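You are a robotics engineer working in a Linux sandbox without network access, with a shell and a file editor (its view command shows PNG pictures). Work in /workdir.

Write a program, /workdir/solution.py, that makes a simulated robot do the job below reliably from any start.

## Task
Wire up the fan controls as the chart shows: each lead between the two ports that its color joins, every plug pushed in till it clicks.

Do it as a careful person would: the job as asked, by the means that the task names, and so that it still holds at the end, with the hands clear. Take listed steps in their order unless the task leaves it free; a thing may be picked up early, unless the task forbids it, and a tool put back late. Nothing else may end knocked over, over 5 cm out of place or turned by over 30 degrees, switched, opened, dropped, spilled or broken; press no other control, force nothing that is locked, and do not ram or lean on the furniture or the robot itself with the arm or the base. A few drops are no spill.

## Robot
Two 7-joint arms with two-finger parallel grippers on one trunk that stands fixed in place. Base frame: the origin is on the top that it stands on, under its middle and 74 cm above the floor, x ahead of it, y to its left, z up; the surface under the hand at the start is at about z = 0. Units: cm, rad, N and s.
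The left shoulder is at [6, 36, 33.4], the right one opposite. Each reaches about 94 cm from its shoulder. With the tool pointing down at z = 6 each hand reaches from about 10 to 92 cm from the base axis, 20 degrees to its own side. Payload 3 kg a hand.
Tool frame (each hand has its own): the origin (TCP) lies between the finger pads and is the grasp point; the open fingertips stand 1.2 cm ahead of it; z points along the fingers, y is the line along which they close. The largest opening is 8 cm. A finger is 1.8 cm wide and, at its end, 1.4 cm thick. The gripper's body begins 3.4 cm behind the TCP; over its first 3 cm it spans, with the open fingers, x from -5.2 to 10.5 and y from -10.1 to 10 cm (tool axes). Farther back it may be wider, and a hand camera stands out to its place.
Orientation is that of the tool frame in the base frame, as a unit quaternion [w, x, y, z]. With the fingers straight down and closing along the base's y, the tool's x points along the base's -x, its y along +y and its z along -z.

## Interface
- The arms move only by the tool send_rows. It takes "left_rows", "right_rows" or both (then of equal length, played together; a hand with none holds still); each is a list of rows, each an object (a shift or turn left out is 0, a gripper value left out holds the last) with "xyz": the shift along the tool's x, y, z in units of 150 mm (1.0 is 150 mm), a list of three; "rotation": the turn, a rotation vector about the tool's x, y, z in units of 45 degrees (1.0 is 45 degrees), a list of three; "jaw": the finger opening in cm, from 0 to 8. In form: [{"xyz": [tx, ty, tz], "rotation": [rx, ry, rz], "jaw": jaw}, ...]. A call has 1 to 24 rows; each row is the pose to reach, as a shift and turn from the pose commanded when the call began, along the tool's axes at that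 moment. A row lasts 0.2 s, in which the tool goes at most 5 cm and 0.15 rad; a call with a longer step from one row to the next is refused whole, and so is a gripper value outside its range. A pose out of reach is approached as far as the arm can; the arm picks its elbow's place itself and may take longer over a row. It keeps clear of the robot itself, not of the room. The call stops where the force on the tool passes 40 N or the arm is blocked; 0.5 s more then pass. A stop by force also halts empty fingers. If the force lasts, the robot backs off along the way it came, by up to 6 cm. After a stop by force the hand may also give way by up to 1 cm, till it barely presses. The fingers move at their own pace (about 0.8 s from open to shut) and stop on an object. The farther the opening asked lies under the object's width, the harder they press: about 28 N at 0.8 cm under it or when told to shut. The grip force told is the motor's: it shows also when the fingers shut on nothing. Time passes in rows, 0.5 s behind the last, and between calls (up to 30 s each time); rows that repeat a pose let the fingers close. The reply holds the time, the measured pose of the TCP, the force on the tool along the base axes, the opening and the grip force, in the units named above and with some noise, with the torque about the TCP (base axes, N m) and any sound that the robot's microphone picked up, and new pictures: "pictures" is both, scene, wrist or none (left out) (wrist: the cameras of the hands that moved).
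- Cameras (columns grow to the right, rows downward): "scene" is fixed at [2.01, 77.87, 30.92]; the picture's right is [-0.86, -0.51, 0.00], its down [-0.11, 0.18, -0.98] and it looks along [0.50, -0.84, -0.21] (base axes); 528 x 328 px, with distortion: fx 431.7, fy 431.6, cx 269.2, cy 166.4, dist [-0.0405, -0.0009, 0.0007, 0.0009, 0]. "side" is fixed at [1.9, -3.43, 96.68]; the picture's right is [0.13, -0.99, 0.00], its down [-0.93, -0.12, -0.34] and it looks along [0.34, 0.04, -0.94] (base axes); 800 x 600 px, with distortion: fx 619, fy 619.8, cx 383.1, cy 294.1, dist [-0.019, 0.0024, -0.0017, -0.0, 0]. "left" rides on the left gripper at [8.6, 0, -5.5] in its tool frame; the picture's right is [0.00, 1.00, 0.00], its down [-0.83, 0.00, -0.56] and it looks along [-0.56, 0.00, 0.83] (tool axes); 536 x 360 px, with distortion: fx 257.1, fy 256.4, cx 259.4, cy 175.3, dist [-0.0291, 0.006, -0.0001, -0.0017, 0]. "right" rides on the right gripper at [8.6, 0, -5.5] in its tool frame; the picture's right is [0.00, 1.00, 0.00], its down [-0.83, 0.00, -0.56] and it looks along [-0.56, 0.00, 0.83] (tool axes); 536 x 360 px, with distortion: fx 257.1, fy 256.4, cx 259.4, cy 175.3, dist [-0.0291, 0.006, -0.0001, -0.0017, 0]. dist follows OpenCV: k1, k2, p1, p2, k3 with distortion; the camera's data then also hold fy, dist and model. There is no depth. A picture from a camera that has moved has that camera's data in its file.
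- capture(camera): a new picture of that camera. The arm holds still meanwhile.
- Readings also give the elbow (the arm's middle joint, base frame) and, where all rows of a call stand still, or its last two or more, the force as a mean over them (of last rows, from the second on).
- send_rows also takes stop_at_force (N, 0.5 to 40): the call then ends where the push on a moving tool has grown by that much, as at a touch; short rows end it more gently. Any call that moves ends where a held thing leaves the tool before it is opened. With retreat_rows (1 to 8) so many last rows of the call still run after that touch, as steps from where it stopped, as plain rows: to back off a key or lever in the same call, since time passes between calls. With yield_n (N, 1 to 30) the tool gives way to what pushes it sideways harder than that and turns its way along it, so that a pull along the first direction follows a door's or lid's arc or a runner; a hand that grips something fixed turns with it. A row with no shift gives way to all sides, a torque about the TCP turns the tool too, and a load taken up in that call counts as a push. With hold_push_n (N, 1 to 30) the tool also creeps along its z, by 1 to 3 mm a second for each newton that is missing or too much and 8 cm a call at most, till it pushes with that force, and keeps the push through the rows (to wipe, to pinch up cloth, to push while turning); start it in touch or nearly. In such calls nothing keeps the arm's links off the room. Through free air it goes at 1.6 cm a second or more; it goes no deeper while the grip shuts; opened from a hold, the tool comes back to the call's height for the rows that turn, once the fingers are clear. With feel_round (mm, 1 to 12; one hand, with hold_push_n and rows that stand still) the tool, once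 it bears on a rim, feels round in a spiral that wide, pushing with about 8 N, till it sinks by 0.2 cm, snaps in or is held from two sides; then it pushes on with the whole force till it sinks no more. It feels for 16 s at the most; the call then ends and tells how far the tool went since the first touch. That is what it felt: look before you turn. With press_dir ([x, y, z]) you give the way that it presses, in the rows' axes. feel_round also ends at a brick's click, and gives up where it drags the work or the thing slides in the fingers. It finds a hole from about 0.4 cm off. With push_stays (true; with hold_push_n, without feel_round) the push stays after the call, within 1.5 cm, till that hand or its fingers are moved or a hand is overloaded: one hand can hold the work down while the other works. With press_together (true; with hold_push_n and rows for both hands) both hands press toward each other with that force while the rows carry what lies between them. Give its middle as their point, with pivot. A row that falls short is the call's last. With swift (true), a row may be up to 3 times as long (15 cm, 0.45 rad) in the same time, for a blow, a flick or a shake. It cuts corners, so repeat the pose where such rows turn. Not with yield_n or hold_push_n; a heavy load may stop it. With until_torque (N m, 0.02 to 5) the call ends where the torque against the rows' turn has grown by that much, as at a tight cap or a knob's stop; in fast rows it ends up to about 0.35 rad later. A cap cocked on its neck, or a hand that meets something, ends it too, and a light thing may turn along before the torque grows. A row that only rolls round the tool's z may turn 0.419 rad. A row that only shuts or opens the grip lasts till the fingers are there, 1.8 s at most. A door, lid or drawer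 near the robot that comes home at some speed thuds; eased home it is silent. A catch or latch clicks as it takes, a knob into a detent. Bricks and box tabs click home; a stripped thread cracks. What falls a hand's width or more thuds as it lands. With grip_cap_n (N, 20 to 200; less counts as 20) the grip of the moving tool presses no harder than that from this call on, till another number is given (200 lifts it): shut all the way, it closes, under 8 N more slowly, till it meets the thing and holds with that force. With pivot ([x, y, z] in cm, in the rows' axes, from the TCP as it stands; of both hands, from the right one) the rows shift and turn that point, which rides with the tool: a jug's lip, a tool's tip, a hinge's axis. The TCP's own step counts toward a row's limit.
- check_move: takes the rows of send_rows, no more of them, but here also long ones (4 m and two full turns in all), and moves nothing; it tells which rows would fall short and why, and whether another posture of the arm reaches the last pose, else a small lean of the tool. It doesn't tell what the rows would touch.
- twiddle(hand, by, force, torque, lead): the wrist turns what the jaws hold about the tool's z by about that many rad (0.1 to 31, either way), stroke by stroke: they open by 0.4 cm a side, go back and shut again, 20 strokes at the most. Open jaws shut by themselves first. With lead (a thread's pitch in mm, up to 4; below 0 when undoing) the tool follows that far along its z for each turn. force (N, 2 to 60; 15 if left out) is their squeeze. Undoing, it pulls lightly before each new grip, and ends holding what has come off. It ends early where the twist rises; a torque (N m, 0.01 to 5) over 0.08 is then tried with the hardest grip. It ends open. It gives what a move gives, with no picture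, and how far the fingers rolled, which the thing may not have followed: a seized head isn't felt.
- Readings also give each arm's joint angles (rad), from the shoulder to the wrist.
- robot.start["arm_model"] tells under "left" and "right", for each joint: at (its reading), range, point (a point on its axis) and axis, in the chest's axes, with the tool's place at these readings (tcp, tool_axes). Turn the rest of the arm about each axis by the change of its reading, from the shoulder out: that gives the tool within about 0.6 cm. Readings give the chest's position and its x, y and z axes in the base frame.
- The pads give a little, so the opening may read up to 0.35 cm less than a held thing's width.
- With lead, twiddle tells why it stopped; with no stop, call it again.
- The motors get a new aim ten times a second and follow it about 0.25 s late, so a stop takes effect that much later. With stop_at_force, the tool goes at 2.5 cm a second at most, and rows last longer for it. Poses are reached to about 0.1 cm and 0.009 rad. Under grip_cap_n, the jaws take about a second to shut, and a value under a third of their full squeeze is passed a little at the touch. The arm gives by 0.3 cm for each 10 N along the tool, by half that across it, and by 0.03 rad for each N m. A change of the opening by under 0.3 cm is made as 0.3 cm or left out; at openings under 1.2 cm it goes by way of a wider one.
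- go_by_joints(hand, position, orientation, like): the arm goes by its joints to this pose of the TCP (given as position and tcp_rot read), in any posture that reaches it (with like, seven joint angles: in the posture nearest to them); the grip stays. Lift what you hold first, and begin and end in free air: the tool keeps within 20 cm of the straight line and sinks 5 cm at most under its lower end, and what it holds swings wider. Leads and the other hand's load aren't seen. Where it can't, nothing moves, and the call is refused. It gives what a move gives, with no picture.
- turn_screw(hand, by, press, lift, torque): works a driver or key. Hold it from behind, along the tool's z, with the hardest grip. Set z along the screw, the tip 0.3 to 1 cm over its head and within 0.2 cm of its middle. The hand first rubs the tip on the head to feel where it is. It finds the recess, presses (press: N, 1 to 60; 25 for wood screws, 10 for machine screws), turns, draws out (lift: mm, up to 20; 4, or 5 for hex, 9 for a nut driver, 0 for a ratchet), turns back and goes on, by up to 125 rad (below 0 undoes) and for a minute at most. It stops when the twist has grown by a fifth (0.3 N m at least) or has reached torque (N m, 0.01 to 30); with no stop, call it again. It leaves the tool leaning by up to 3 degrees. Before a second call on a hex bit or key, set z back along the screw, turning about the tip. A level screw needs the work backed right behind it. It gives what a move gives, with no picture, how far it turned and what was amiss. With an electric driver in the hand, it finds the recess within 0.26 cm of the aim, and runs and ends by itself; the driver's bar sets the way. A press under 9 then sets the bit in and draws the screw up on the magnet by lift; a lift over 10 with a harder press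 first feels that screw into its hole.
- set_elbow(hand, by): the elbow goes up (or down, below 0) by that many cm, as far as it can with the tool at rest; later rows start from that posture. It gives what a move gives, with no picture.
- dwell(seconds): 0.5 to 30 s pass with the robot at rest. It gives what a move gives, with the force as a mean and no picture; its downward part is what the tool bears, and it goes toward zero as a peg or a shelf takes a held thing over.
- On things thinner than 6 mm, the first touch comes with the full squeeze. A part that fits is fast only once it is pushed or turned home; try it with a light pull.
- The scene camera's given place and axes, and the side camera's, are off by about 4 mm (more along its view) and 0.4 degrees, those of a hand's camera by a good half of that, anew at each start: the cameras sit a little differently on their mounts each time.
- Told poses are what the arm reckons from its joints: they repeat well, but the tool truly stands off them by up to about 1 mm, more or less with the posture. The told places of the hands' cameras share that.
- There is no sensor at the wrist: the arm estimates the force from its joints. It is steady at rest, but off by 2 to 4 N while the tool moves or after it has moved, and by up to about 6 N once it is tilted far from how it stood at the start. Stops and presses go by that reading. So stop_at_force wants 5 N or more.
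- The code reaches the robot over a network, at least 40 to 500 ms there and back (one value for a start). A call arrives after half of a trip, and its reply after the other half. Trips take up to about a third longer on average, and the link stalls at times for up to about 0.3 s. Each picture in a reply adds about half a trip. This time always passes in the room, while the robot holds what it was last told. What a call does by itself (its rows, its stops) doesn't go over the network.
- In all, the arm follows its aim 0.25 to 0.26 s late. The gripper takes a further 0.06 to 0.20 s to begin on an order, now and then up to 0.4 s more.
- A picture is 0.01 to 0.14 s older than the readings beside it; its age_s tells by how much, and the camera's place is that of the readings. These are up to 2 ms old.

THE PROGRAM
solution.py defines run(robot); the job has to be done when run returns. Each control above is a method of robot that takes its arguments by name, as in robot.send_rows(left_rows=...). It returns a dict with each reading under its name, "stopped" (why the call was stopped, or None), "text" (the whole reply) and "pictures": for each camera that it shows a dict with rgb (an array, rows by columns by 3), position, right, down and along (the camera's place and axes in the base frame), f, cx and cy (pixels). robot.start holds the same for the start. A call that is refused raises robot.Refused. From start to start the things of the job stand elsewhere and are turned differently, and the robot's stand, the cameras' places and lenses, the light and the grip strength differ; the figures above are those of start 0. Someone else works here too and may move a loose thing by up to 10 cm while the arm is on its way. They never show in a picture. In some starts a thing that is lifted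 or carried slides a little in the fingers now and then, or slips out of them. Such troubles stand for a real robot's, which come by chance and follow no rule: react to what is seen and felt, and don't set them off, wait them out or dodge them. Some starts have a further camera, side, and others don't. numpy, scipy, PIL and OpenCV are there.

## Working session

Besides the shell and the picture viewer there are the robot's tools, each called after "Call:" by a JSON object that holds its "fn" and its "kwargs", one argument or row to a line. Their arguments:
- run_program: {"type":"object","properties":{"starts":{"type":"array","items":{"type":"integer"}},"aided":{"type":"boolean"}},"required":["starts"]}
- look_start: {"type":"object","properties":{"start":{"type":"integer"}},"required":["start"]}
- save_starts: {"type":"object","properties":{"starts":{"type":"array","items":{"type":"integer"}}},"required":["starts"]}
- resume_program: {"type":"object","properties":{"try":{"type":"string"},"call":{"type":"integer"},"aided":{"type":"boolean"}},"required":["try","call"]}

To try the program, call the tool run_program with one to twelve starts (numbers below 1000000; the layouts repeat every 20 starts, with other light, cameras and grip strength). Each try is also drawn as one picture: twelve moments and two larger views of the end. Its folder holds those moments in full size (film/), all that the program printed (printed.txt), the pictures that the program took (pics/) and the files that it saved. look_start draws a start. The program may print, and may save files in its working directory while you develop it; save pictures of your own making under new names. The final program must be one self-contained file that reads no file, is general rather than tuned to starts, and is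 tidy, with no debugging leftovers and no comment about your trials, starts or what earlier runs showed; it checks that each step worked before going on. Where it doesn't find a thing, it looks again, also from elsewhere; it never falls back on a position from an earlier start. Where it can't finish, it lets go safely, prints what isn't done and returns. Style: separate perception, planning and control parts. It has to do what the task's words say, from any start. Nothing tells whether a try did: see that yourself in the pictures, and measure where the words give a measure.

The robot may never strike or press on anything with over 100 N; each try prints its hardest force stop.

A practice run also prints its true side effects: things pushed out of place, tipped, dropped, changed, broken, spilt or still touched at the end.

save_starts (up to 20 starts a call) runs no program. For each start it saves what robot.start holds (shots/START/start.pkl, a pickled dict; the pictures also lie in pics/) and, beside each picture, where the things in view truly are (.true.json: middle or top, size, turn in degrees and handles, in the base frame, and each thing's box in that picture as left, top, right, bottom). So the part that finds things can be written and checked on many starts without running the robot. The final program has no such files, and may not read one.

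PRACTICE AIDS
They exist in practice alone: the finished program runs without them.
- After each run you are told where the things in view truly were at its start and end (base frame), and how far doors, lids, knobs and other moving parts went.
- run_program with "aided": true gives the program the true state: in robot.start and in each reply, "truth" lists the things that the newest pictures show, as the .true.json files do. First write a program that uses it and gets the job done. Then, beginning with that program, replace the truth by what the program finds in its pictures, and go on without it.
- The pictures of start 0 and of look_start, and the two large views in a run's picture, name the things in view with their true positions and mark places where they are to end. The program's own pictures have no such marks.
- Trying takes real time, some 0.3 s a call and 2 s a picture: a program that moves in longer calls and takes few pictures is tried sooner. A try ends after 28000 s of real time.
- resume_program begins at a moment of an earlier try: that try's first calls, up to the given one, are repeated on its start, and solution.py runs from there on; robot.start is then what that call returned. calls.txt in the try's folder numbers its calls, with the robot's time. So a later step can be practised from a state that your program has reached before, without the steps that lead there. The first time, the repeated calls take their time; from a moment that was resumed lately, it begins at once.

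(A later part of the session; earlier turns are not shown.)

```bash
cd /workdir; sed -n 800,1260p solution.py
```

```text
            jacobian = np.vstack([np.cross(axes, tcp - points).T / 100, axes.T])
            joints = joints + jacobian.T @ np.linalg.solve(jacobian @ jacobian.T + 1e-4 * np.eye(6), error)
        return None

    def upright(self, pose):
        """The joints that reach the pose with the elbow over the line from shoulder to hand, or None."""
        swing = bearing(pose[:3] - self.points[0])
        return self.solve(np.array([swing, 0.2, 0, 1.8, 0, 1.1, swing - pose[3]]), pose)

    def balls(self, joints):
        """Balls (x, y, z, radius) that cover the arm from its foot to its wrist."""
        _, _, points, axes = self.forward(joints)
        shoulder, elbow, wrist = points[0], points[3], points[5]
        back = axes[4] * np.sign(axes[4] @ (elbow - wrist))
        inner = -self.side * axes[5]
        parts = [(wrist, 5), (wrist + 8 * inner, 5), (wrist + 9 * (back + inner), 3.5),
                 (wrist + 17 * back + 5 * inner, 5), (wrist + 23 * back, 6), (wrist + 31 * back, 6),
                 (elbow + 4 * axes[3], 6.5), (elbow - 4 * axes[3], 6.5),
                 ((shoulder + points[2]) / 2, 8), (shoulder, 11), (shoulder - 15 * Z, 8),
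                 (shoulder - 29 * Z, 11)]
        return np.array([(*centre, radius) for centre, radius in parts])


# Points (x, y, z, room to keep) on the hand, its camera, the box under it and the wrist.
HAND = np.vstack([
    grid((-2.2, 2.2), np.linspace(-10.1, 10.1, 9), (-3.4, -5.6, -7.8, -10), (0.25,)),
    grid((-0.75, 0.75), np.linspace(-10.1, 10.1, 9), (-3.4,), (0.25,)),
    grid((-3.8,), (-2, 0, 2), (-4.65,), (0.4,)),
    grid((-5.4,), np.linspace(-3, 3, 6), np.linspace(-4.65, -8.4, 8), (0.4,)),
    grid((9.7,), (-1.6, 0, 1.6), (-5.0,), (0.3,)), grid((11.1, 7.6), (-1.6, 0, 1.6), (-6.8,), (0.3,)),
    grid((0,), (-7, 7), (-12.5,), (3.0,)),
    [(5, 0, -7.5, 1.5), (0, 0, -13.5, 4.8), (0, 0, -17, 4.8), (0, 0, -21, 5.2), (0, 0, -24.7, 5.3)]])


def finger_points(opening):
    sides = np.array([-1, 1])[:, None]
    return np.vstack([
        grid((-0.9, 0, 0.9), (sides * (opening / 2 + np.array([0.1, 1.4]))).ravel(), (1.2,), (0.3,)),
        grid((-1.1, 1.1), (sides * (opening / 2 + 2.0)).ravel(), (-1.2,), (0.2,))])


class Room:
    """What the arm must keep clear of."""

    def __init__(self, balls, ports=None, chart=None, filled=()):
        self.balls, self.ports, self.chart, self.filled = balls, ports, chart, list(filled)

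    def with_filled(self, port):
        return Room(self.balls, self.ports, self.chart, self.filled + [port])

    def with_plugs(self, plugs):
        balls = [np.append(plug.centre + along * plug.axis, PLUG_RADIUS)
                 for plug in plugs for along in (-0.9, 0, 0.9)]
        return Room([*self.balls, *balls], self.ports, self.chart, self.filled)

    def without(self, port):
        return Room(self.balls, self.ports, self.chart, set(self.filled) - {port})

    def distance(self, points, off_chart=0.5):
        x, y, z = np.moveaxis(points, -1, 0)
        gaps = [z, WALLS[0] - x, y - WALLS[1], np.hypot(x, y) - 5,
                box_distance(points, (-6, -6, 0), (9, 6, 10))]
        low, high = points.reshape(-1, 3).min(axis=0), points.reshape(-1, 3).max(axis=0)
        gaps += [np.linalg.norm(points - ball[:3], axis=-1) - ball[3] for ball in self.balls
                 if box_distance(ball[:3], low, high) < ball[3] + 8]
        if self.chart is not None:
            gaps.append(self.chart.distance(points) - off_chart)
        if self.ports is not None:
            gaps += self._fittings(points)
        return np.minimum.reduce(gaps)

    def _fittings(self, points):
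        def post(centre, radius, height):
            side = np.linalg.norm(points[..., :2] - centre[:2], axis=-1) - radius
            above = points[..., 2] - height
            return np.where(np.minimum(side, above) > 0, np.hypot(side, above), np.maximum(side, above))

        left = unit(self.ports[0] - self.ports[8])
        axes = np.array([np.cross(left, Z), left, Z])
        local, ports = points @ axes.T, self.ports @ axes.T
        gaps = [box_distance(local, ports[last] - (BOX_HALF_DEPTH, reach, 9),
                             ports[first] + (BOX_HALF_DEPTH, reach, 0)) for first, last, reach in BOXES]
        motor, lamp = self.ports[8] - 7.4 * left, self.ports[9] - 6.8 * left
        gaps += [post(motor, 4.5, 4.3), post(motor, 1.0, 5.6), post(lamp, 4.2, 2.6), post(lamp, 3.0, 4.6)]
        return gaps + [post(self.ports[port], PLUG_RADIUS + 0.5, BOX_TOP + 5) for port in self.filled]

    def hand_room(self, poses, opening, hold=None):
        """For each pose, the room left round the hand; below zero it touches something."""
        def placed(parts):
            return poses[:, None, :3] + parts[:, :3] @ attitude(poses).transpose(0, 2, 1)

        poses, fingers = np.atleast_2d(poses), finger_points(opening)
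        body = np.vstack([HAND] + ([np.append(hold.tip, 0.2)] if hold else []))
        room = (self.distance(placed(body)) - body[:, 3]).min(axis=1)
        tips = (self.distance(placed(fingers) + PLUG_RADIUS * Z, 0) - fingers[:, 3]).min(axis=1)
        return np.where(tips < 0, np.minimum(room, tips), room)


@dataclass
class Mover:
    """An arm in a posture, for trying out paths."""
    chain: Chain
    joints: np.ndarray
    pose: np.ndarray

    def after(self, room, poses, opening=GRIP_OPENING, hold=None):
        """The arm after it has gone through the poses; None if it can't or would touch something."""
        path = fill_in([self.pose, *poses], step=2.0, turn=0.08)
        rooms = room.hand_room(path, opening, hold)
        if rooms[1:].min() < min(rooms[0] - 0.1, 0):
            return None
        joints, balls = self.joints, [self.chain.balls(self.joints)[:8]]
        margin = np.clip(self.chain.slack(joints) - 0.04, 0.015, 0.08)
        for pose in [*path[2:-1:2], path[-1]]:
            joints = self.chain.solve(joints, pose, margin)
            if joints is None:
                return None
            balls.append(self.chain.balls(joints)[:8])
        balls = np.array(balls)
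        gaps = room.distance(balls[..., :3]) - balls[..., 3]
        if np.any(gaps < np.minimum(gaps[0] - 0.3, 0.5)):
            return None
        return Mover(self.chain, joints, path[-1])

    def first(self, room, paths, opening=GRIP_OPENING, hold=None):
        """The first of the paths that is free, and the arm after it; else (None, None)."""
        for path in paths:
            mover = self.after(room, path, opening, hold)
            if mover:
                return path, mover
        return None, None

    def route(self, room, goal, opening=GRIP_OPENING):
        """A free way to the goal that passes over the leads, and the arm after it."""
        def raised(pose, height, lean=None):
            return np.array([*pose[:2], max(pose[2], height), pose[3], pose[4] if lean is None else lean])

        middle = np.array([40, -5 * self.chain.side, 30, (self.pose[3] + goal[3]) / 2, 0])
        up, down = raised(self.pose, TRAVEL_HEIGHT), raised(goal, TRAVEL_HEIGHT)
        paths = [[up, down, goal], [up, middle, down, goal],
                 [raised(self.pose, TRAVEL_HEIGHT, 0), middle, raised(goal, TRAVEL_HEIGHT, 0), goal],
                 [raised(self.pose, 18), middle, raised(goal, 18), goal]]
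        return self.first(room, paths, opening)


def park_pose(side):
    return np.array([21, 39 * side, 52, 0, 0], float)


def survey_poses(side):
    """From where the camera sees the whole work area, each part at least twice."""
    return [pose_with(CAMERA, (42, -17 * side, 38), rad(20) * side, LOOK_DOWN),
            pose_with(CAMERA, (35, 0, 38), 0, LOOK_DOWN - rad(6)),
            pose_with(CAMERA, (42, 20 * side, 38), 0, LOOK_DOWN)]


def search_poses(side):
    """From where the camera sees past the work area's edges and beside the chart."""
    return [pose_with(CAMERA, place, rad(yaw), rad(lean)) for place, yaw, lean in
            (((44, 36 * side, 34), -30 * side, 0), ((30, 30 * side, 36), 0, 34),
             ((26, 0, 36), -40 * side, 20), ((44, -30 * side, 34), -20 * side, 0),
             ((36, -22 * side, 34), -80 * side, 10))]


def calibration_poses(side, ports):
    """Two nearer views of the ports from other sides than the survey's."""
    middle = ports[4]
    return [pose_with(CAMERA, middle + (4, 4 * side, 30), -rad(90) * side, rad(15)),
            pose_with(CAMERA, middle + (8, -12 * side, 28), -rad(165) * side, rad(20))]


def close_poses(grip):
    """Poses from which to look at a plug before taking it, the best first."""
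    target = grip[:3] * (1, 1, 0) + max(grip[2] - 1.4, 0) * Z
    return [pose_with(CAMERA, target - back * heading(grip[3]) + height * Z, grip[3], rad(lean))
            for back, height, lean in ((1, 19, 22), (4, 19, 10), (7, 18, 0), (1, 25, 22), (9, 22, -5))]


def footprint(pose, opening, reach=0.0):
    """Points just over the ground under the fingertips."""
    sides = np.array([-1, 1])[:, None] * np.arange(opening / 2 - reach, opening / 2 + 1.55, 0.15)
    local = grid(np.arange(-1.0, 1.01, 0.2), sides.ravel(), (1.2,))
    return pose[:3] + local @ attitude(pose).T


def clutter(views, pose, opening, reach=0.0):
    """How much of other leads lies where the fingers come down, as an area."""
    points = footprint(pose, opening, reach)
    points[:, 2] = max(points[:, 2].min(), CABLE_RADIUS) + 0.05
    return 0.03 * (cable_cover(views, points) > 0.6).sum()


def hover_poses(seat):
    """Where the held plug waits before the port, and where its pin is just over it."""
    return shifted(seat, 7.5 * Z - 0.2 * heading(seat[3])), shifted(seat, (PIN + 0.4) * Z)


def retreat_paths(seat):
    """Ways out from a seated plug: straight back first, then to either side."""
    away, left = heading(seat[3]), heading(seat[3] + np.pi / 2)
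    return [[shifted(seat, back * away + rise * Z, lean=-rad(less)),
             shifted(seat, (back + 7) * away + aside * left + (rise + 9) * Z, lean=-rad(20)),
             shifted(seat, (back + 10) * away + aside * left + (rise + 18) * Z, lean=-rad(45))]
            for aside in (0, 7, -7)
            for back, rise, less in ((5, 1.6, 0), (4, 2.0, 3), (3, 2.2, 6), (2.4, 2.5, 9))]


def free_seats(side, room, hold, port):
    """The poses in which there is room to seat the held plug, each with a cost."""
    yaws = yaw_for(side, rad(np.arange(-75, 76, 5)))
    options = []
    for tilt in (0, 4, -4):
        seats = np.array([seat_pose(hold, room.ports[port], yaw, rad(tilt)) for yaw in yaws])
        rooms = np.minimum(room.hand_room(seats, 1.3), room.hand_room(shifted(seats, 1.6 * Z), 1.3))
        options += [(0.5 * abs(seat[3]) + 0.1 * abs(tilt) + 1.5 * max(0.6 - space, 0), seat)
                    for seat, space in zip(seats, rooms) if space > 0.02]
    return options


def rank_seats(options, towards):
    """The seats, the best first, for a lead that runs to that point: the hand shouldn't cross it."""
    def crossing(seat):
        return 1.2 * max(rad(75) - abs(wrap(bearing(towards - seat[:3]) - seat[3])), 0)

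    return by_cost((cost + crossing(seat), seat) for cost, seat in options)


def laying_path(start, mate, place, seat):
    """Lift the lead till it hangs, stand its other plug on the place and tip that over."""
    outward = bearing(place - seat[:3])
    apart = wrap(outward - seat[3])
    yaw = seat[3] - np.sign(apart) * max(np.pi / 2 - abs(apart), 0)
    stand = place + 2.8 * heading(outward)
    lifted = np.array([*(0.3 * start[:2] + 0.7 * mate[:2]), HANG_HEIGHT, start[3], 0])
    over = np.array([*(stand + HANG_BACK * heading(yaw))[:2], HANG_HEIGHT, yaw, 0])
    tipped = np.array([*(0.4 * over[:2] + 0.6 * seat[:2]), 0.8 * TOUCH_HEIGHT, yaw, rad(20)])
    return [lifted, over, shifted(over, (TOUCH_HEIGHT - HANG_HEIGHT) * Z), tipped]


def carry_paths(wait, tether):
    """Ways to where a plug waits before its port, within reach of its lead's other end."""
    for height, back, lean in ((3, 8, 30), (0, 9, 30), (0, 5, 20), (8, 9, 35), (8, 3, 30)):
        before = shifted(wait, back * heading(wait[3]) + height * Z, lean=-rad(lean))
        before[:3] = within(before[:3], tether, TETHER)
        yield [before, wait]


def within(point, anchor, reach):
    """The nearest point at the same height that is within reach of the anchor."""
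    offset = (point - anchor) * (1, 1, 0)
    room = np.sqrt(max(reach**2 - (point[2] - anchor[2])**2, 25))
    return point - offset * max(1 - room / max(np.linalg.norm(offset), 1e-6), 0)


def lift_paths(grip, anchor=None):
    """Ways up from the grip, to where the camera sees the held plug before the table."""
    back = -heading(grip[3])
    for height, lean in ((10, 15), (10, -5), (15, 15), (6, -15)):
        top = np.array([*(grip[:3] + 2 * back + height * Z), grip[3], rad(lean)])
        if anchor is not None:
            top[:3] = within(top[:3], anchor, TETHER)
        yield [shifted(grip, 0.5 * back + 3.5 * Z), top]


def rising_paths(pose):
    """Ways up from the table: straight up first, then ways that draw the camera from under a lead."""
    away, left = heading(pose[3]), heading(pose[3] + np.pi / 2)
    low, paths = shifted(pose, 3 * Z), []
    dodges = ((0, 0, 0), (7, 0, 0), (4, 0, 50), (4, 0, -50), (3, 6, 0), (3, -6, 0), (-4, 0, 0))
    for back, aside, turn in dodges:
        moved = shifted(low, back * away + aside * left, rad(turn))
        top = np.array([*moved[:2], max(CLEAR_HEIGHT + 1, moved[2]), moved[3], max(pose[4], rad(12))])
        paths.append([low, moved, np.array([*(0.6 * moved + 0.4 * top)[:4], moved[4]]), top])
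    return paths


def parking_paths(pose):
    """Ways to a height from which the arm may swing freely."""
    return [[np.array([*pose[:2], max(pose[2], height), part * pose[3], max(pose[4], lean)])]
            for part, lean in ((1, 0), (1, rad(25)), (0.6, rad(10))) for height in (36, 30)]


def swing_ways(mover, room, pose, joints):
    """Ways to a posture by the joints, as lists of (pose, joints), the one with the most room first.

    One goes straight there; the others set the elbow upright first.
    """
    def tightness(way):
        chain, postures, total = mover.chain, [mover.joints] + [joints for _, joints in way], 0.0
        for posture in np.vstack([np.linspace(*leg, 14) for leg in zip(postures, postures[1:])]):
            tcp, tool, _, _ = chain.forward(posture)
            hand = np.column_stack([tcp + HAND[:, :3] @ tool.T, HAND[:, 3]])
            balls = np.vstack([chain.balls(posture)[:8], hand, np.append(tcp, 2)])
            total += max(2 - (room.distance(balls[:, :3]) - balls[:, 3]).min(), 0)
        return total

    stops = [(via, mover.chain.upright(via))
             for via in (mover.pose, np.array([42, 20 * mover.chain.side, 40, 0, 0]))]
    ways = [[(pose, joints)]] + [[stop, (pose, joints)] for stop in stops if stop[1] is not None]
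    return sorted(ways, key=lambda way: tightness(way) + 0.5 * len(way))


def settle_seat(mover, room, hold, port, yaw):
    """The seat pose near that yaw for the plug as it is now held, or None."""
    for tilt, turn in product((0, 3, -3, 6, -6, 9), (0, 10, -10)):
        seat = seat_pose(hold, room.ports[port], yaw + rad(turn), rad(tilt))
        if mover.after(room, [shifted(seat, 5 * Z), seat], 1.3):
            return seat
    return None


def plan_seating(mover, room, hold, move):
    """The way to the move's port and the seat pose for a lifted plug; (None, None) if there is none."""
    seats = rank_seats(free_seats(mover.chain.side, room, hold, move.port), move.other_end)
    for _, seat in seats[:6] + seats[6:30:4]:
        wait, hover = hover_poses(seat)
        laying = [] if move.mate is None else laying_path(mover.pose, move.mate, move.other_end, seat)
        paths = [laying + path for path in carry_paths(wait, move.other_end)]
        path, there = mover.first(room, paths, 1.3, hold)
        seated = there and there.after(room, [hover, seat], 1.3)
        if seated and seated.first(room, retreat_paths(seat)[:4])[0]:
            return path, seat
    return None, None


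def plan_unplugging(mover, room, port, towards):
    """The way in to a seated plug, and the arm holding it; (None, None) if there is none."""
    seats = free_seats(mover.chain.side, room, nominal_hold(), port)
    for _, seat in rank_seats(seats, towards)[:20:2]:
        for path in retreat_paths(seat)[:4]:
            _, there = mover.route(room, path[-1])
            path = [*path[::-1], seat]
            holding = there and there.after(room, path[1:], 2.6)
            if holding:
                return path, holding
    return None, None


@dataclass
class Scene:
    """What is known of the work."""
    ports: np.ndarray
    wiring: tuple               # the colour that belongs in each port
    chart: Chart
    filled: set = field(default_factory=set)
    plugs: list = field(default_factory=list)       # the loose ones
    views: list = field(default_factory=list)
    tried: list = field(default_factory=list)       # (kind of move, colour, place)
    caught: dict = field(default_factory=dict)      # leads felt to be in the fold, and their way out

    def ports_of(self, colour):
        return [port for port, wanted in enumerate(self.wiring) if wanted == colour]

    def partner(self, port):
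        return next(other for other in self.ports_of(self.wiring[port]) if other != port)

    def seated_plug(self, port):
        return Plug(self.wiring[port], self.ports[port] + PLUG_HALF * Z, -Z)

    def anchor(self, colour):
        """Where the lead leaves its seated plug, if it has one."""
        for port in self.ports_of(colour):
            if port in self.filled:
                return self.ports[port] + (2 * PLUG_HALF + BOOT) * Z
        return None

    def mate(self, plug):
        return next((other for other in self.plugs
                     if other.colour == plug.colour and other is not plug), None)

    def others(self, plug):
        return [other for other in self.plugs if other is not plug]

    def failures(self, kind, plug):
        """How often this kind of move was tried on the plug and left it where it is."""
        return sum(entry[:2] == (kind, plug.colour) and np.linalg.norm(entry[2] - plug.centre) < 1.5
                   for entry in self.tried)

    def is_plausible(self, plug):
        """Whether a plug can lie there, outside the fittings and the walls."""
        return Room([], self.ports, self.chart).distance(plug.centre[None], 0)[0] > -0.25

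    def way_out(self, colour):
        """Where this lead is seen to run into the chart's fold, the way out along that; else None."""
        ahead, left, _ = self.chart.axes
        plugs = [plug.centre - self.chart.foot for plug in self.plugs if plug.colour == colour]
        hidden = len(plugs) + len(self.filled.intersection(self.ports_of(colour))) < 2
        for outward in (left, -left):
            if hidden or any(plug @ ahead > 1 and plug @ outward > CHART_HALF_WIDTH for plug in plugs):
                lead = self.lead_by_chart(colour, outward, np.arange(1, 14, 0.25))
                if np.any((lead - self.chart.foot) @ ahead > -0.75):
                    return outward
        return self.caught.get(colour)

    def lead_by_chart(self, colour, outward, distances):
        """Points of a lead before the chart, at those distances from its corner."""
        starts = self.chart.foot * (1, 1, 0) + np.outer(CHART_HALF_WIDTH - distances, outward)
        return trace_lead(self.views, colour, starts, -self.chart.axes[0])

    def snag_risk(self, poses):
        """How far the hand's camera comes under the arch of a finished lead."""
        cameras, risk = np.array([pose[:3] + attitude(pose) @ CAMERA for pose in poses]), 0.0
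        for ports in map(self.ports_of, COLOURS):
            if self.filled.issuperset(ports):
                arch = np.linspace(*self.ports[ports], 12)
                risk = max(risk, 6 - np.linalg.norm((cameras[:, None] - arch)[..., :2], axis=-1).min())
        return risk

    def fuss(self, colour):
        """How many moves this lead has taken that seated nothing."""
        return sum(entry[0] != "seat" and entry[1] == colour for entry in self.tried)

    def delay(self, plug):
        """A cost that puts the plugs in order: the begun lead's, those on top, those near the row."""
        fuss, mate = self.fuss(plug.colour), self.mate(plug)
        if self.anchor(plug.colour) is not None:
            return fuss - 8
        if mate is None:
            return fuss + 10
        ahead = (plug.centre[0] + mate.centre[0]) / 2 - self.ports[:-1, 0].mean()
        covered = 1 - uncovered_length(self.views, plug, mate) / np.linalg.norm(plug.centre - mate.centre)
        return 0.7 * fuss + 0.15 * ahead + (covered > 0.05) * (1.5 + 4 * covered)


@dataclass
class Move:
    """One thing to do with a plug.

    "seat" takes a loose plug to a port, and "reseat" a seated one out and back in; both lay
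    the lead's other plug down on the way, if that is loose. "push" and "drag" bring a plug
    to where it can be taken. "free" draws its lead out of the chart's fold.
    """
    kind: str
    cost: float
    plug: Plug
    port: int = None
    mate: np.ndarray = None         # where the lead's other plug lies, if it is loose
    other_end: np.ndarray = None    # where that one will be once this one is seated
    stroke: list = None             # the poses of a push, a drag or a freeing pull
    opening: float = 0.0
    outward: np.ndarray = None      # the way out of the fold
    hand: str = ""


def pick_rooms(room, plugs):
    """For each plug, the room left round a hand that takes it."""
    grips = np.array([grip_pose(1, plug) for plug in plugs])
    return np.minimum(room.hand_room(grips, GRIP_OPENING),
                      room.hand_room(grips + (0, 0, 3.5, 0, 0), GRIP_OPENING))


def awkwardness(scene, room, colour, place, angle):
    """A cost for a plug's coming to lie about so: how hard it may then be to take."""
    place = np.append(place[:2], PLUG_RADIUS)
    likely = [Plug(colour, place + shift, heading(angle + turn))
              for shift in (0 * X, 1.2 * X, -1.2 * X, 2.4 * X, -2.4 * X, 2 * Y, -2 * Y)
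              for turn in rad((-18, 0, 18))]
    near = sum(max(1 - np.linalg.norm(other.centre - place) / 6.5, 0)
               for other in scene.plugs if other.colour != colour)
    cornered = max(scene.ports[-1, 1] - place[1], 0)
    return 4 * np.mean(pick_rooms(room, likely) < 0) + 5 * near + 0.3 * cornered
```

```bash
cd /workdir; sed -n 1260,1700p solution.py
```

```text
    return 4 * np.mean(pick_rooms(room, likely) < 0) + 5 * near + 0.3 * cornered


def resting_places(scene, room, colour, other_end):
    """Places before the row for a plug that points away from its lead's other end, with costs."""
    for angle in rad(np.arange(-120, 121, 6)):
        place = np.append((other_end + SPAN * heading(angle))[:2], PLUG_RADIUS)
        if scene.ports[:-1, 0].mean() + 9 < place[0] < scene.chart.foot[0] - 6:
            yield awkwardness(scene, room, colour, place, angle), place


def landings(scene, room, port):
    """The best places for a lead's second plug while its first goes to this port, with costs."""
    colour, target = scene.wiring[port], scene.ports[port]
    seats = free_seats(1, room, nominal_hold(), port)
    if not seats:
        return []
    onward = bearing(scene.ports[scene.partner(port)] - target)
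    options = []
    for cost, place in resting_places(scene, room.with_filled(port), colour, target):
        twist = abs(bearing(place - target) - 2 * onward)     # too much of it coils the finished lead
        options.append((cost + rank_seats(seats, place)[0][0] + 1.5 * max(twist - rad(150), 0), place))
    return by_cost(options)[:3]


def shuts_out(scene, room, port):
    """Whether a plug in this port would leave no way into another empty port."""
    hold, after = nominal_hold(), room.with_filled(port)
    return any(not free_seats(1, after, hold, other) and free_seats(1, room, hold, other)
               for other in range(len(scene.ports)) if other not in after.filled
               and np.linalg.norm(scene.ports[other] - scene.ports[port]) < 20)


def ready_ports(scene, room, colour):
    """The ports for this lead's next plug, such that the lead can then be finished."""
    empty = [port for port in scene.ports_of(colour) if port not in scene.filled]
    return [port for port in empty if not shuts_out(scene, room, port)
            and not any(shuts_out(scene, room.with_filled(port), other) for other in empty if other != port)]


def seating_moves(scene, plug, ports, places):
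    anchor, mate = scene.anchor(plug.colour), scene.mate(plug)
    for port in ports:
        if anchor is not None:
            yield Move("seat", 0.0, plug, port, other_end=anchor)
            continue
        start = mate.centre if mate else plug.centre - 30 * plug.axis
        for extra, place in places[port]:
            yield Move("seat", extra + 0.02 * np.linalg.norm(place - start), plug, port, start, place)


def reseating_moves(scene, room, port):
    """Ways to lay a begun lead's loose plug down anew, by taking its seated one out."""
    seated, room = scene.seated_plug(port), room.without(port)
    mate = scene.mate(seated)
    start = mate.centre if mate else scene.ports[port] + 15 * X
    for extra, place in landings(scene, room, port):
        yield Move("reseat", scene.delay(seated) + extra + (5.5 if mate else 12), seated, port, start, place)


def pushing_moves(scene, room, plug):
    """Pushes with shut fingers that bring the plug to where it can be taken."""
    level = unit(plug.axis * (1, 1, 0))
    others = [colour for colour in COLOURS if colour != plug.colour]
    for sense, length in product((-1, 1), (2.5, 4, 6, 8, 11)):
        way = sense * np.cross(Z, level)
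        risk = awkwardness(scene, room, plug.colour, plug.centre + length * way, bearing(level))
        if risk > 2.5:
            continue
        swept = (plug.centre * (1, 1, 0) + CABLE_RADIUS * Z
                 + grid(np.arange(-1.4, 1.5, 0.4), np.arange(0.7, length + 2.6, 0.2)) @ [level, way])
        piled = 0.08 * (cable_cover(scene.views, swept, others) > 0.6).sum()
        for flip, lean in product((0, np.pi), (-12, 0, 15)):
            start = tips_down(plug.centre - 0.3 * level - (PLUG_RADIUS + 1.25) * way,
                              bearing(way) + flip, rad(lean))
            stroke = [start, shifted(start, (length + 0.35) * way)]
            if room.hand_room(fill_in([shifted(start, 5 * Z), *stroke]), 0).min() > 0:
                cost = 1.8 + 0.6 * risk + 2 * piled + 0.05 * length + 0.01 * abs(lean)
                yield Move("push", cost + 3 * clutter(scene.views, start, 0) + 0.4 * scene.snag_risk(stroke),
                           plug, stroke=stroke)


def loose_grips(scene, room, plug):
    """Grips from whichever side is free, good enough for dragging: cost, pose, opening and skew."""
    grips = []
    skews = wrap(2 * (scene.chart.yaw + rad(np.arange(0, 180, 10)) - bearing(plug.axis))) / 2
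    for skew, flip, lean in product(skews[abs(skews) < rad(63)], (0, np.pi), rad((0, -15, 15, -31, 30))):
        grip = tips_down(plug.centre, bearing(plug.axis) + skew + flip, lean)
        opening = GRIP_OPENING + 0.2 + 3.4 * abs(np.sin(skew))
        if room.hand_room([grip, shifted(grip, 4 * Z)], opening).min() > 0:
            cost = 1.3 * abs(skew) + 0.7 * abs(lean) + min(2 * clutter(scene.views, grip, opening), 2)
            grips.append((cost, grip, opening, skew))
    return by_cost(grips)


def dragging_moves(scene, room, plug):
    """Drags that bring the plug to where it can be taken."""
    angle, anchor = bearing(plug.axis), scene.anchor(plug.colour)
    grips = loose_grips(scene, room, plug)
    places, sideways = [], np.arange(-9, max(scene.ports[-1, 1] - plug.centre[1], -4) + 14, 3)
    for place in grid(scene.chart.foot[0] - np.array([9, 11, 13.5]), plug.centre[1] + sideways, (0,)):
        far = np.linalg.norm((place - plug.centre)[:2])
        if far > 3 and (anchor is None or np.linalg.norm(place - anchor) < TETHER):
            places.append((awkwardness(scene, room, plug.colour, place, angle) + 0.04 * far, place))
    for (cost, grip, opening, skew), (extra, place) in product(grips[:6], by_cost(places)[:3]):
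        end = shifted(grip, (place - plug.centre) * (1, 1, 0) + 0.15 * Z, yaw=-skew)
        halfway = shifted(grip, (end[:3] - grip[:3]) / 2)
        for lift in (2, 6, 11):
            stroke = [grip, *(shifted(pose, lift * Z) for pose in (grip, halfway, end)), end]
            if room.hand_room(fill_in(stroke), opening).min() > 0:
                yield Move("drag", 2.0 + cost + 0.6 * extra + 0.1 * lift + 0.4 * scene.snag_risk(stroke),
                           plug, stroke=stroke, opening=opening)
                break


def freeing_moves(scene, room, plug, outward):
    """Grips by which to slide the plug's lead along the chart's fold and out at the corner."""
    chart = scene.chart
    corner = chart.foot + CHART_HALF_WIDTH * outward
    lead = scene.lead_by_chart(plug.colour, outward, np.arange(-12, 25, 0.25))
    spots = [spot for spot in lead[::3]
             if all(np.linalg.norm(spot - each.centre) > 3.5 for each in scene.plugs)]
    for spot, turn, lean in product(spots, (0, 10, -10, 20, -20, 35, -35, 55, -55), (0, -7)):
        grip = tips_down(spot, chart.yaw + rad(turn), rad(lean))
        along, aside, _ = np.abs((lead - spot) @ attitude(grip)).T
        opening = max(2 * aside[along < 1.25].max() + 0.5, 2.5)
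        if opening < 7.6 and room.hand_room([grip, shifted(grip, 5 * Z)], opening).min() > 0:
            cost = (0.15 * abs((corner - spot) @ outward - 4) + 0.2 * opening + 0.01 * abs(turn)
                    + 0.05 * abs(lean) + 6 * clutter(scene.views, grip, opening))
            yield Move("free", cost, plug, stroke=[grip], opening=opening, outward=outward)


def cheapest(moves, count, surcharge):
    return [replace(move, cost=move.cost + surcharge)
            for move in sorted(moves, key=lambda move: move.cost)[:count]]


def lead_moves(scene, room, colour, last_resort):
    """All that could be done next with this lead. One that seems caught is only freed, if it can be."""
    plugs = [plug for plug in scene.plugs if plug.colour == colour]
    ports = ready_ports(scene, room, colour)
    outward = scene.way_out(colour) if ports and plugs else None
    if outward is not None:
        plug = min(plugs, key=lambda plug: plug.centre[0])
        yield from cheapest(freeing_moves(scene, room, plug, outward), 12, scene.delay(plug) + 5)
        if scene.fuss(colour) < 2:      # a push makes room for the pinch
            yield from cheapest(pushing_moves(scene, room, plug), 8, scene.delay(plug) + 15)
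    if not ports or (outward is not None and not last_resort):
        return
    seated = scene.filled.intersection(scene.ports_of(colour))
    places = {} if seated else {port: landings(scene, room, port) for port in ports}
    for plug in plugs:
        around = room.with_plugs(scene.others(plug))
        delay, needless = scene.delay(plug), 0
        if pick_rooms(around, [plug])[0] > 0:
            crowding = min(3 * clutter(scene.views, grip_pose(1, plug), GRIP_OPENING, 0.3), 3)
            needless = 4 * (crowding < 1.5)
            yield from cheapest(seating_moves(scene, plug, ports, places), 6, delay + crowding)
        if plug.centre[2] < 2.2:
            yield from cheapest(pushing_moves(scene, around, plug), 8, delay + needless + 1)
            yield from cheapest(dragging_moves(scene, around, plug), 8, delay + needless + 1)
    for port in seated:
        yield from reseating_moves(scene, room, port)


def possible_moves(scene, last_resort):
    room = Room([], scene.ports, scene.chart, scene.filled)
    for colour in COLOURS:
        for move in lead_moves(scene, room, colour, last_resort):
            failures = scene.failures(move.kind, move.plug)
            if failures < 3:
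                yield replace(move, cost=move.cost + 2.5 * failures)


def plan_taking(mover, room, plug):
    """The pose to look at the plug from, and the arm holding it; (None, None) if it can't."""
    grip = grip_pose(mover.chain.side, plug)
    for look in close_poses(grip):
        _, there = mover.route(room, look)
        holding = there and there.after(room, [shifted(grip, 3.5 * Z), grip])
        if holding:
            return look, holding
    return None, None


def plan_carrying(mover, room, hold, move):
    """For a plug just gripped, the whole way to its port and the seat pose; else (None, None)."""
    if move.kind == "reseat":
        lifts = [[shifted(mover.pose, 6 * Z),
                  shifted(mover.pose, 14 * Z + 5 * heading(mover.pose[3]), lean=-0.6)]]
    else:
        lifts = lift_paths(mover.pose, move.other_end if move.mate is None else None)
    lift, lifted = mover.first(room, lifts, 1.3)
    path, seat = plan_seating(lifted, room, hold, move) if lift else (None, None)
    return path and lift + path, seat


def plan_laying_down(scene, mover, room, hold, other_end):
    """A way to put the held plug down where it can be taken again, or None."""
    places = sorted(resting_places(scene, room, hold.colour, other_end),
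                    key=lambda option: option[0] + 0.05 * np.linalg.norm(option[1] - mover.pose[:3]))
    for _, place in places[:8]:
        yaw = yaw_for(mover.chain.side, bearing(place - other_end))
        down = pose_with(hold.centre, place + 0.3 * Z, yaw, hold.slant - np.pi / 2)
        above = shifted(down, 13 * Z - 3 * heading(yaw), lean=rad(25))
        lifted = shifted(mover.pose, np.clip(14 - mover.pose[2], 0, 6) * Z)
        path = [lifted, above, shifted(down, 2.5 * Z), down]
        if mover.after(room, path, GRIP_OPENING):
            return path
    return None


def plan_pinching(mover, room, move):
    """The arm high over a lead to be freed, its elbow upright, and the arm at the grip; else (None, None)."""
    grip, = stroke_for(mover.chain.side, move.stroke)
    over = shifted(grip, 30 * Z - 4 * X)
    joints = mover.chain.upright(over)
    if joints is None:
        return None, None
    ready = Mover(mover.chain, joints, over)
    return ready, ready.after(room, [shifted(grip, 8 * Z), grip], move.opening)


def plan_freeing(mover, room, chart, outward):
    """For a lead just pinched: the way along the fold and up, and the way to lay it down. Or None."""
    def beside(past, before, height=0.0, yaw=chart.yaw):
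        place = chart.foot + (CHART_HALF_WIDTH + past) * outward - before * chart.axes[0]
        return np.array([*place[:2], start[2] + height, yaw, 0])

    start = shifted(mover.pose, 0.3 * Z)
    lay = [beside(-7, 9, 29), beside(-33, 9, 0.3)]
    for reach, turn in product((25, 22, 19, 16), rad((0, 20))):
        yaw = chart.yaw - mover.chain.side * turn
        pull = [pose for pose in (beside(4.5, 3.7), beside(7.5, 1.5), beside(reach, 1.5, yaw=yaw))
                if (pose - start)[:3] @ outward > 2]
        pull = [start, *pull, beside(reach - 8, 5, 29, yaw)]
        if mover.after(room, pull + lay, 0):
            return pull, lay
    return None


def plan_steadying(mover, room, chart):
    """The way to where the shut fingers lie level just over the chart's top edge, or None."""
    side = mover.chain.side
    for aside in (9, 13, 5):
        pose = pose_with(-0.9 * X, chart.face(side * aside, CHART_LENGTH) + 1.5 * Z,
                         yaw_for(side, chart.yaw + np.pi), rad(88))
        path, there = mover.route(room, shifted(pose, 6 * Z), 0)
        if there and there.after(room, [pose], 0):
            return path + [pose]
    return None


def stroke_for(side, stroke):
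    """The stroke within the turn of this arm's wrist."""
    return [shifted(pose, 0 * Z, yaw_for(side, stroke[0][3]) - stroke[0][3]) for pose in stroke]


def is_feasible(scene, move, mover, room):
    if move.kind == "free":
        _, pinching = plan_pinching(mover, room, move)
        return bool(mover.chain.side * move.outward[1] > 0 and pinching
                    and plan_freeing(pinching, room, scene.chart, move.outward))
    if move.stroke:
        stroke = stroke_for(mover.chain.side, move.stroke)
        _, there = mover.route(room, shifted(stroke[0], 8 * Z), move.opening)
        return bool(there and there.after(room, stroke, move.opening))
    if move.kind == "reseat":
        room = room.without(move.port)
        _, holding = plan_unplugging(mover, room, move.port, move.mate)
    else:
        _, holding = plan_taking(mover, room, move.plug)
    return bool(holding and plan_carrying(holding, room, nominal_hold(), move)[0])


def choose_move(scene, arms, last_resort):
    """The cheapest move that an arm can make. arms: hand -> (Mover, Room), the ready one first."""
    options = []
    for move, (rank, hand) in product(possible_moves(scene, last_resort), enumerate(arms)):
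        side = SIDES[hand]
        yaw = side * yaw_for(side, move.stroke[0][3] if move.stroke else bearing(move.plug.axis))
        strain = 0 if move.kind == "reseat" else np.interp(yaw, rad((-215, -170, 20, 80)), (3, 0, 0, 4))
        options.append(replace(move, hand=hand, cost=move.cost + 0.15 * rank + strain))
    return next((move for move in sorted(options, key=lambda move: move.cost)
                 if is_feasible(scene, move, *arms[move.hand])), None)


# ----------------------------------------------------------------------------
# Control
# ----------------------------------------------------------------------------

GUARD = 12                      # the push at which a careful move stops
HARDEST = 33                    # the most that is put into a push or a pull
EASE = 0.018                    # how far to back off, for each newton, to take most of a load away
MOST_MOVES = 40
# Where to try for a hole, along the fingers and across them.
SEARCH = ((0, 0), (0.18, 0), (-0.18, 0), (0, 0.18), (0, -0.18), (0.38, 0), (-0.38, 0))


class Setback(Exception):
    """A step didn't work; the job goes on from a fresh look."""


def row(shift, turn=(0, 0, 0)):
    """A shift and a turn along the tool's axes, in the robot's units."""
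    return {"xyz": list(np.divide(shift, 15)), "rotation": list(np.divide(turn, rad(45)))}


class Arm:
    """One arm, with its gripper and its camera."""

    def __init__(self, job, hand):
        self.job, self.hand, self.side = job, hand, SIDES[hand]
        self.chain = Chain(job.readings, hand)
        self.mount = self.tint = None

    def read(self, name):
        return np.array(self.job.readings[f"{self.hand}_{name}"], float)

    @property
    def axes(self):
        return Rotation.from_quat(np.roll(self.read("tcp_rot"), -1)).as_matrix()

    @property
    def pose(self):
        axes = self.axes
        yaw = yaw_for(self.side, bearing(axes[:, 1]) - np.pi / 2)
        return np.array([*self.read("position"), yaw, np.arctan2(axes[2, 0], -axes[2, 2])])

    @property
    def mover(self):
        return Mover(self.chain, self.read("joint angles"), self.pose)

    def send(self, rows, **options):
        self.job.note(self.job.robot.send_rows(**{f"{self.hand}_rows": rows}, **options))
        return self.job.readings["stopped"]

    def rows_to(self, poses):
        position, axes = self.read("position"), self.axes
        return [row((pose[:3] - position) @ axes, Rotation.from_matrix(axes.T @ attitude(pose)).as_rotvec())
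                for pose in poses]

    def follow(self, poses, opening=None, step=4.0, turn=0.11, **options):
        """Go through the poses in free air."""
        path = fill_in([self.pose, *poses], step, turn)[1:]
        for first in range(0, len(path), 22):
            part = path[first:first + 22]
            rows = self.rows_to(part)
            if opening is not None:
                rows[0]["jaw"] = opening
            stopped = self.send(rows, **options)
            error = self.pose - part[-1]
            if stopped or np.linalg.norm(error[:3]) > 0.6 or np.abs(wrap(error[3:])).max() > 0.04:
                raise Setback(f"the {self.hand} arm was held up: {stopped or 'it fell short'}")

    def creep(self, poses, step=2.0, force=GUARD):
        """Go slowly through the poses, and stop at a touch."""
        self.follow(poses, step=step, turn=0.08, stop_at_force=force)

    def feel(self, pose, step=0.4):
        """Go slowly to the pose, or till the hand touches something twice."""
        for _ in range(2):
            with suppress(Setback):
                return self.creep([pose], step, 8)

    def swing_to(self, pose, joints):
        """Go to the pose by the joints, ending in a posture like that one."""
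        self.job.note(self.job.robot.go_by_joints(
            hand=self.hand, position=list(pose[:3]), like=list(joints),
            orientation=list(np.roll(Rotation.from_matrix(attitude(pose)).as_quat(), 1))))
        if self.job.readings["stopped"] or np.linalg.norm((self.pose - pose)[:3]) > 1:
            raise Setback(f"the {self.hand} arm was held up on its way")

    def nudge(self, shift, count=2):
        """Shift the commanded pose, whatever the hand bears on."""
        return self.send([row(shift @ self.axes)] * count)

    def bear_down(self, force, reach):
        """Go down in small steps till the hand presses with that force."""
        free, lowest = self.read("force")[2], self.pose[2] - reach
        while self.read("force")[2] - free < force:
            if self.nudge(-0.25 * Z) or self.pose[2] < lowest:
                raise Setback("the hand finds nothing to press on")

    def haul(self, poses):
        """Pull a lead through the poses in short steps. If it is stuck, go back down till it is slack."""
        def step(start, end):
            shift = (end - start)[:3] @ attitude(start)
            turn = Rotation.from_matrix(attitude(start).T @ attitude(end)).as_rotvec()
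            stopped = self.send([row(part * shift, part * turn) for part in (0.5, 1)])
            return np.inf if stopped else np.linalg.norm(self.read("force") - free)

        free, path = self.read("force"), fill_in([self.pose, *poses], step=1.0, turn=0.05)
        low = path[:, 2] < 4
        for index in range(1, len(path)):
            if step(path[index - 1], path[index]) > (HARDEST if low[index] else GUARD):
                for back in range(index, 0, -1):
                    if step(path[back], path[back - 1]) < 5 and low[back]:
                        break
                raise Setback("the lead is stuck")

    @property
    def holds_plug(self):
        return 1.0 < self.read("width") < 1.4

    def in_hand(self, plug):
        """The plug in the tool's frame, once the fingers have shut on it."""
        return Plug(plug.colour, (plug.centre - self.read("position")) @ self.axes * (1, 0, 1),
                    unit(plug.axis @ self.axes * (1, 0, 1)))

    def set_jaw(self, opening):
        self.send([{"jaw": opening}])
        return float(self.read("width"))

    def look(self):
        picture = self.job.robot.capture(camera=self.hand)["pictures"][self.hand]
        view = View(picture, self.read("position"), self.axes, float(self.read("width")), self.tint)
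        if self.mount is not None:
            view.remount(self.mount)
        return view


class Job:
    def __init__(self, robot):
        self.robot, self.readings = robot, robot.start
        self.arms = {hand: Arm(self, hand) for hand in SIDES}
        self.arm = self.arms["left"]
        self.cameras = [np.append(picture["position"], 5) for name, picture
                        in robot.start["pictures"].items() if name not in SIDES]
        self.scene = None
        self.latched = 0        # the plugs heard to click in, less those heard to come loose

    def note(self, reply):
        heard = str(reply.get("heard") or "")
        self.readings = reply
        self.latched += heard.count("snap") - heard.count("pop")

    def other(self, arm):
        return next(each for each in self.arms.values() if each is not arm)

    def room(self, arm=None, parked=False):
```

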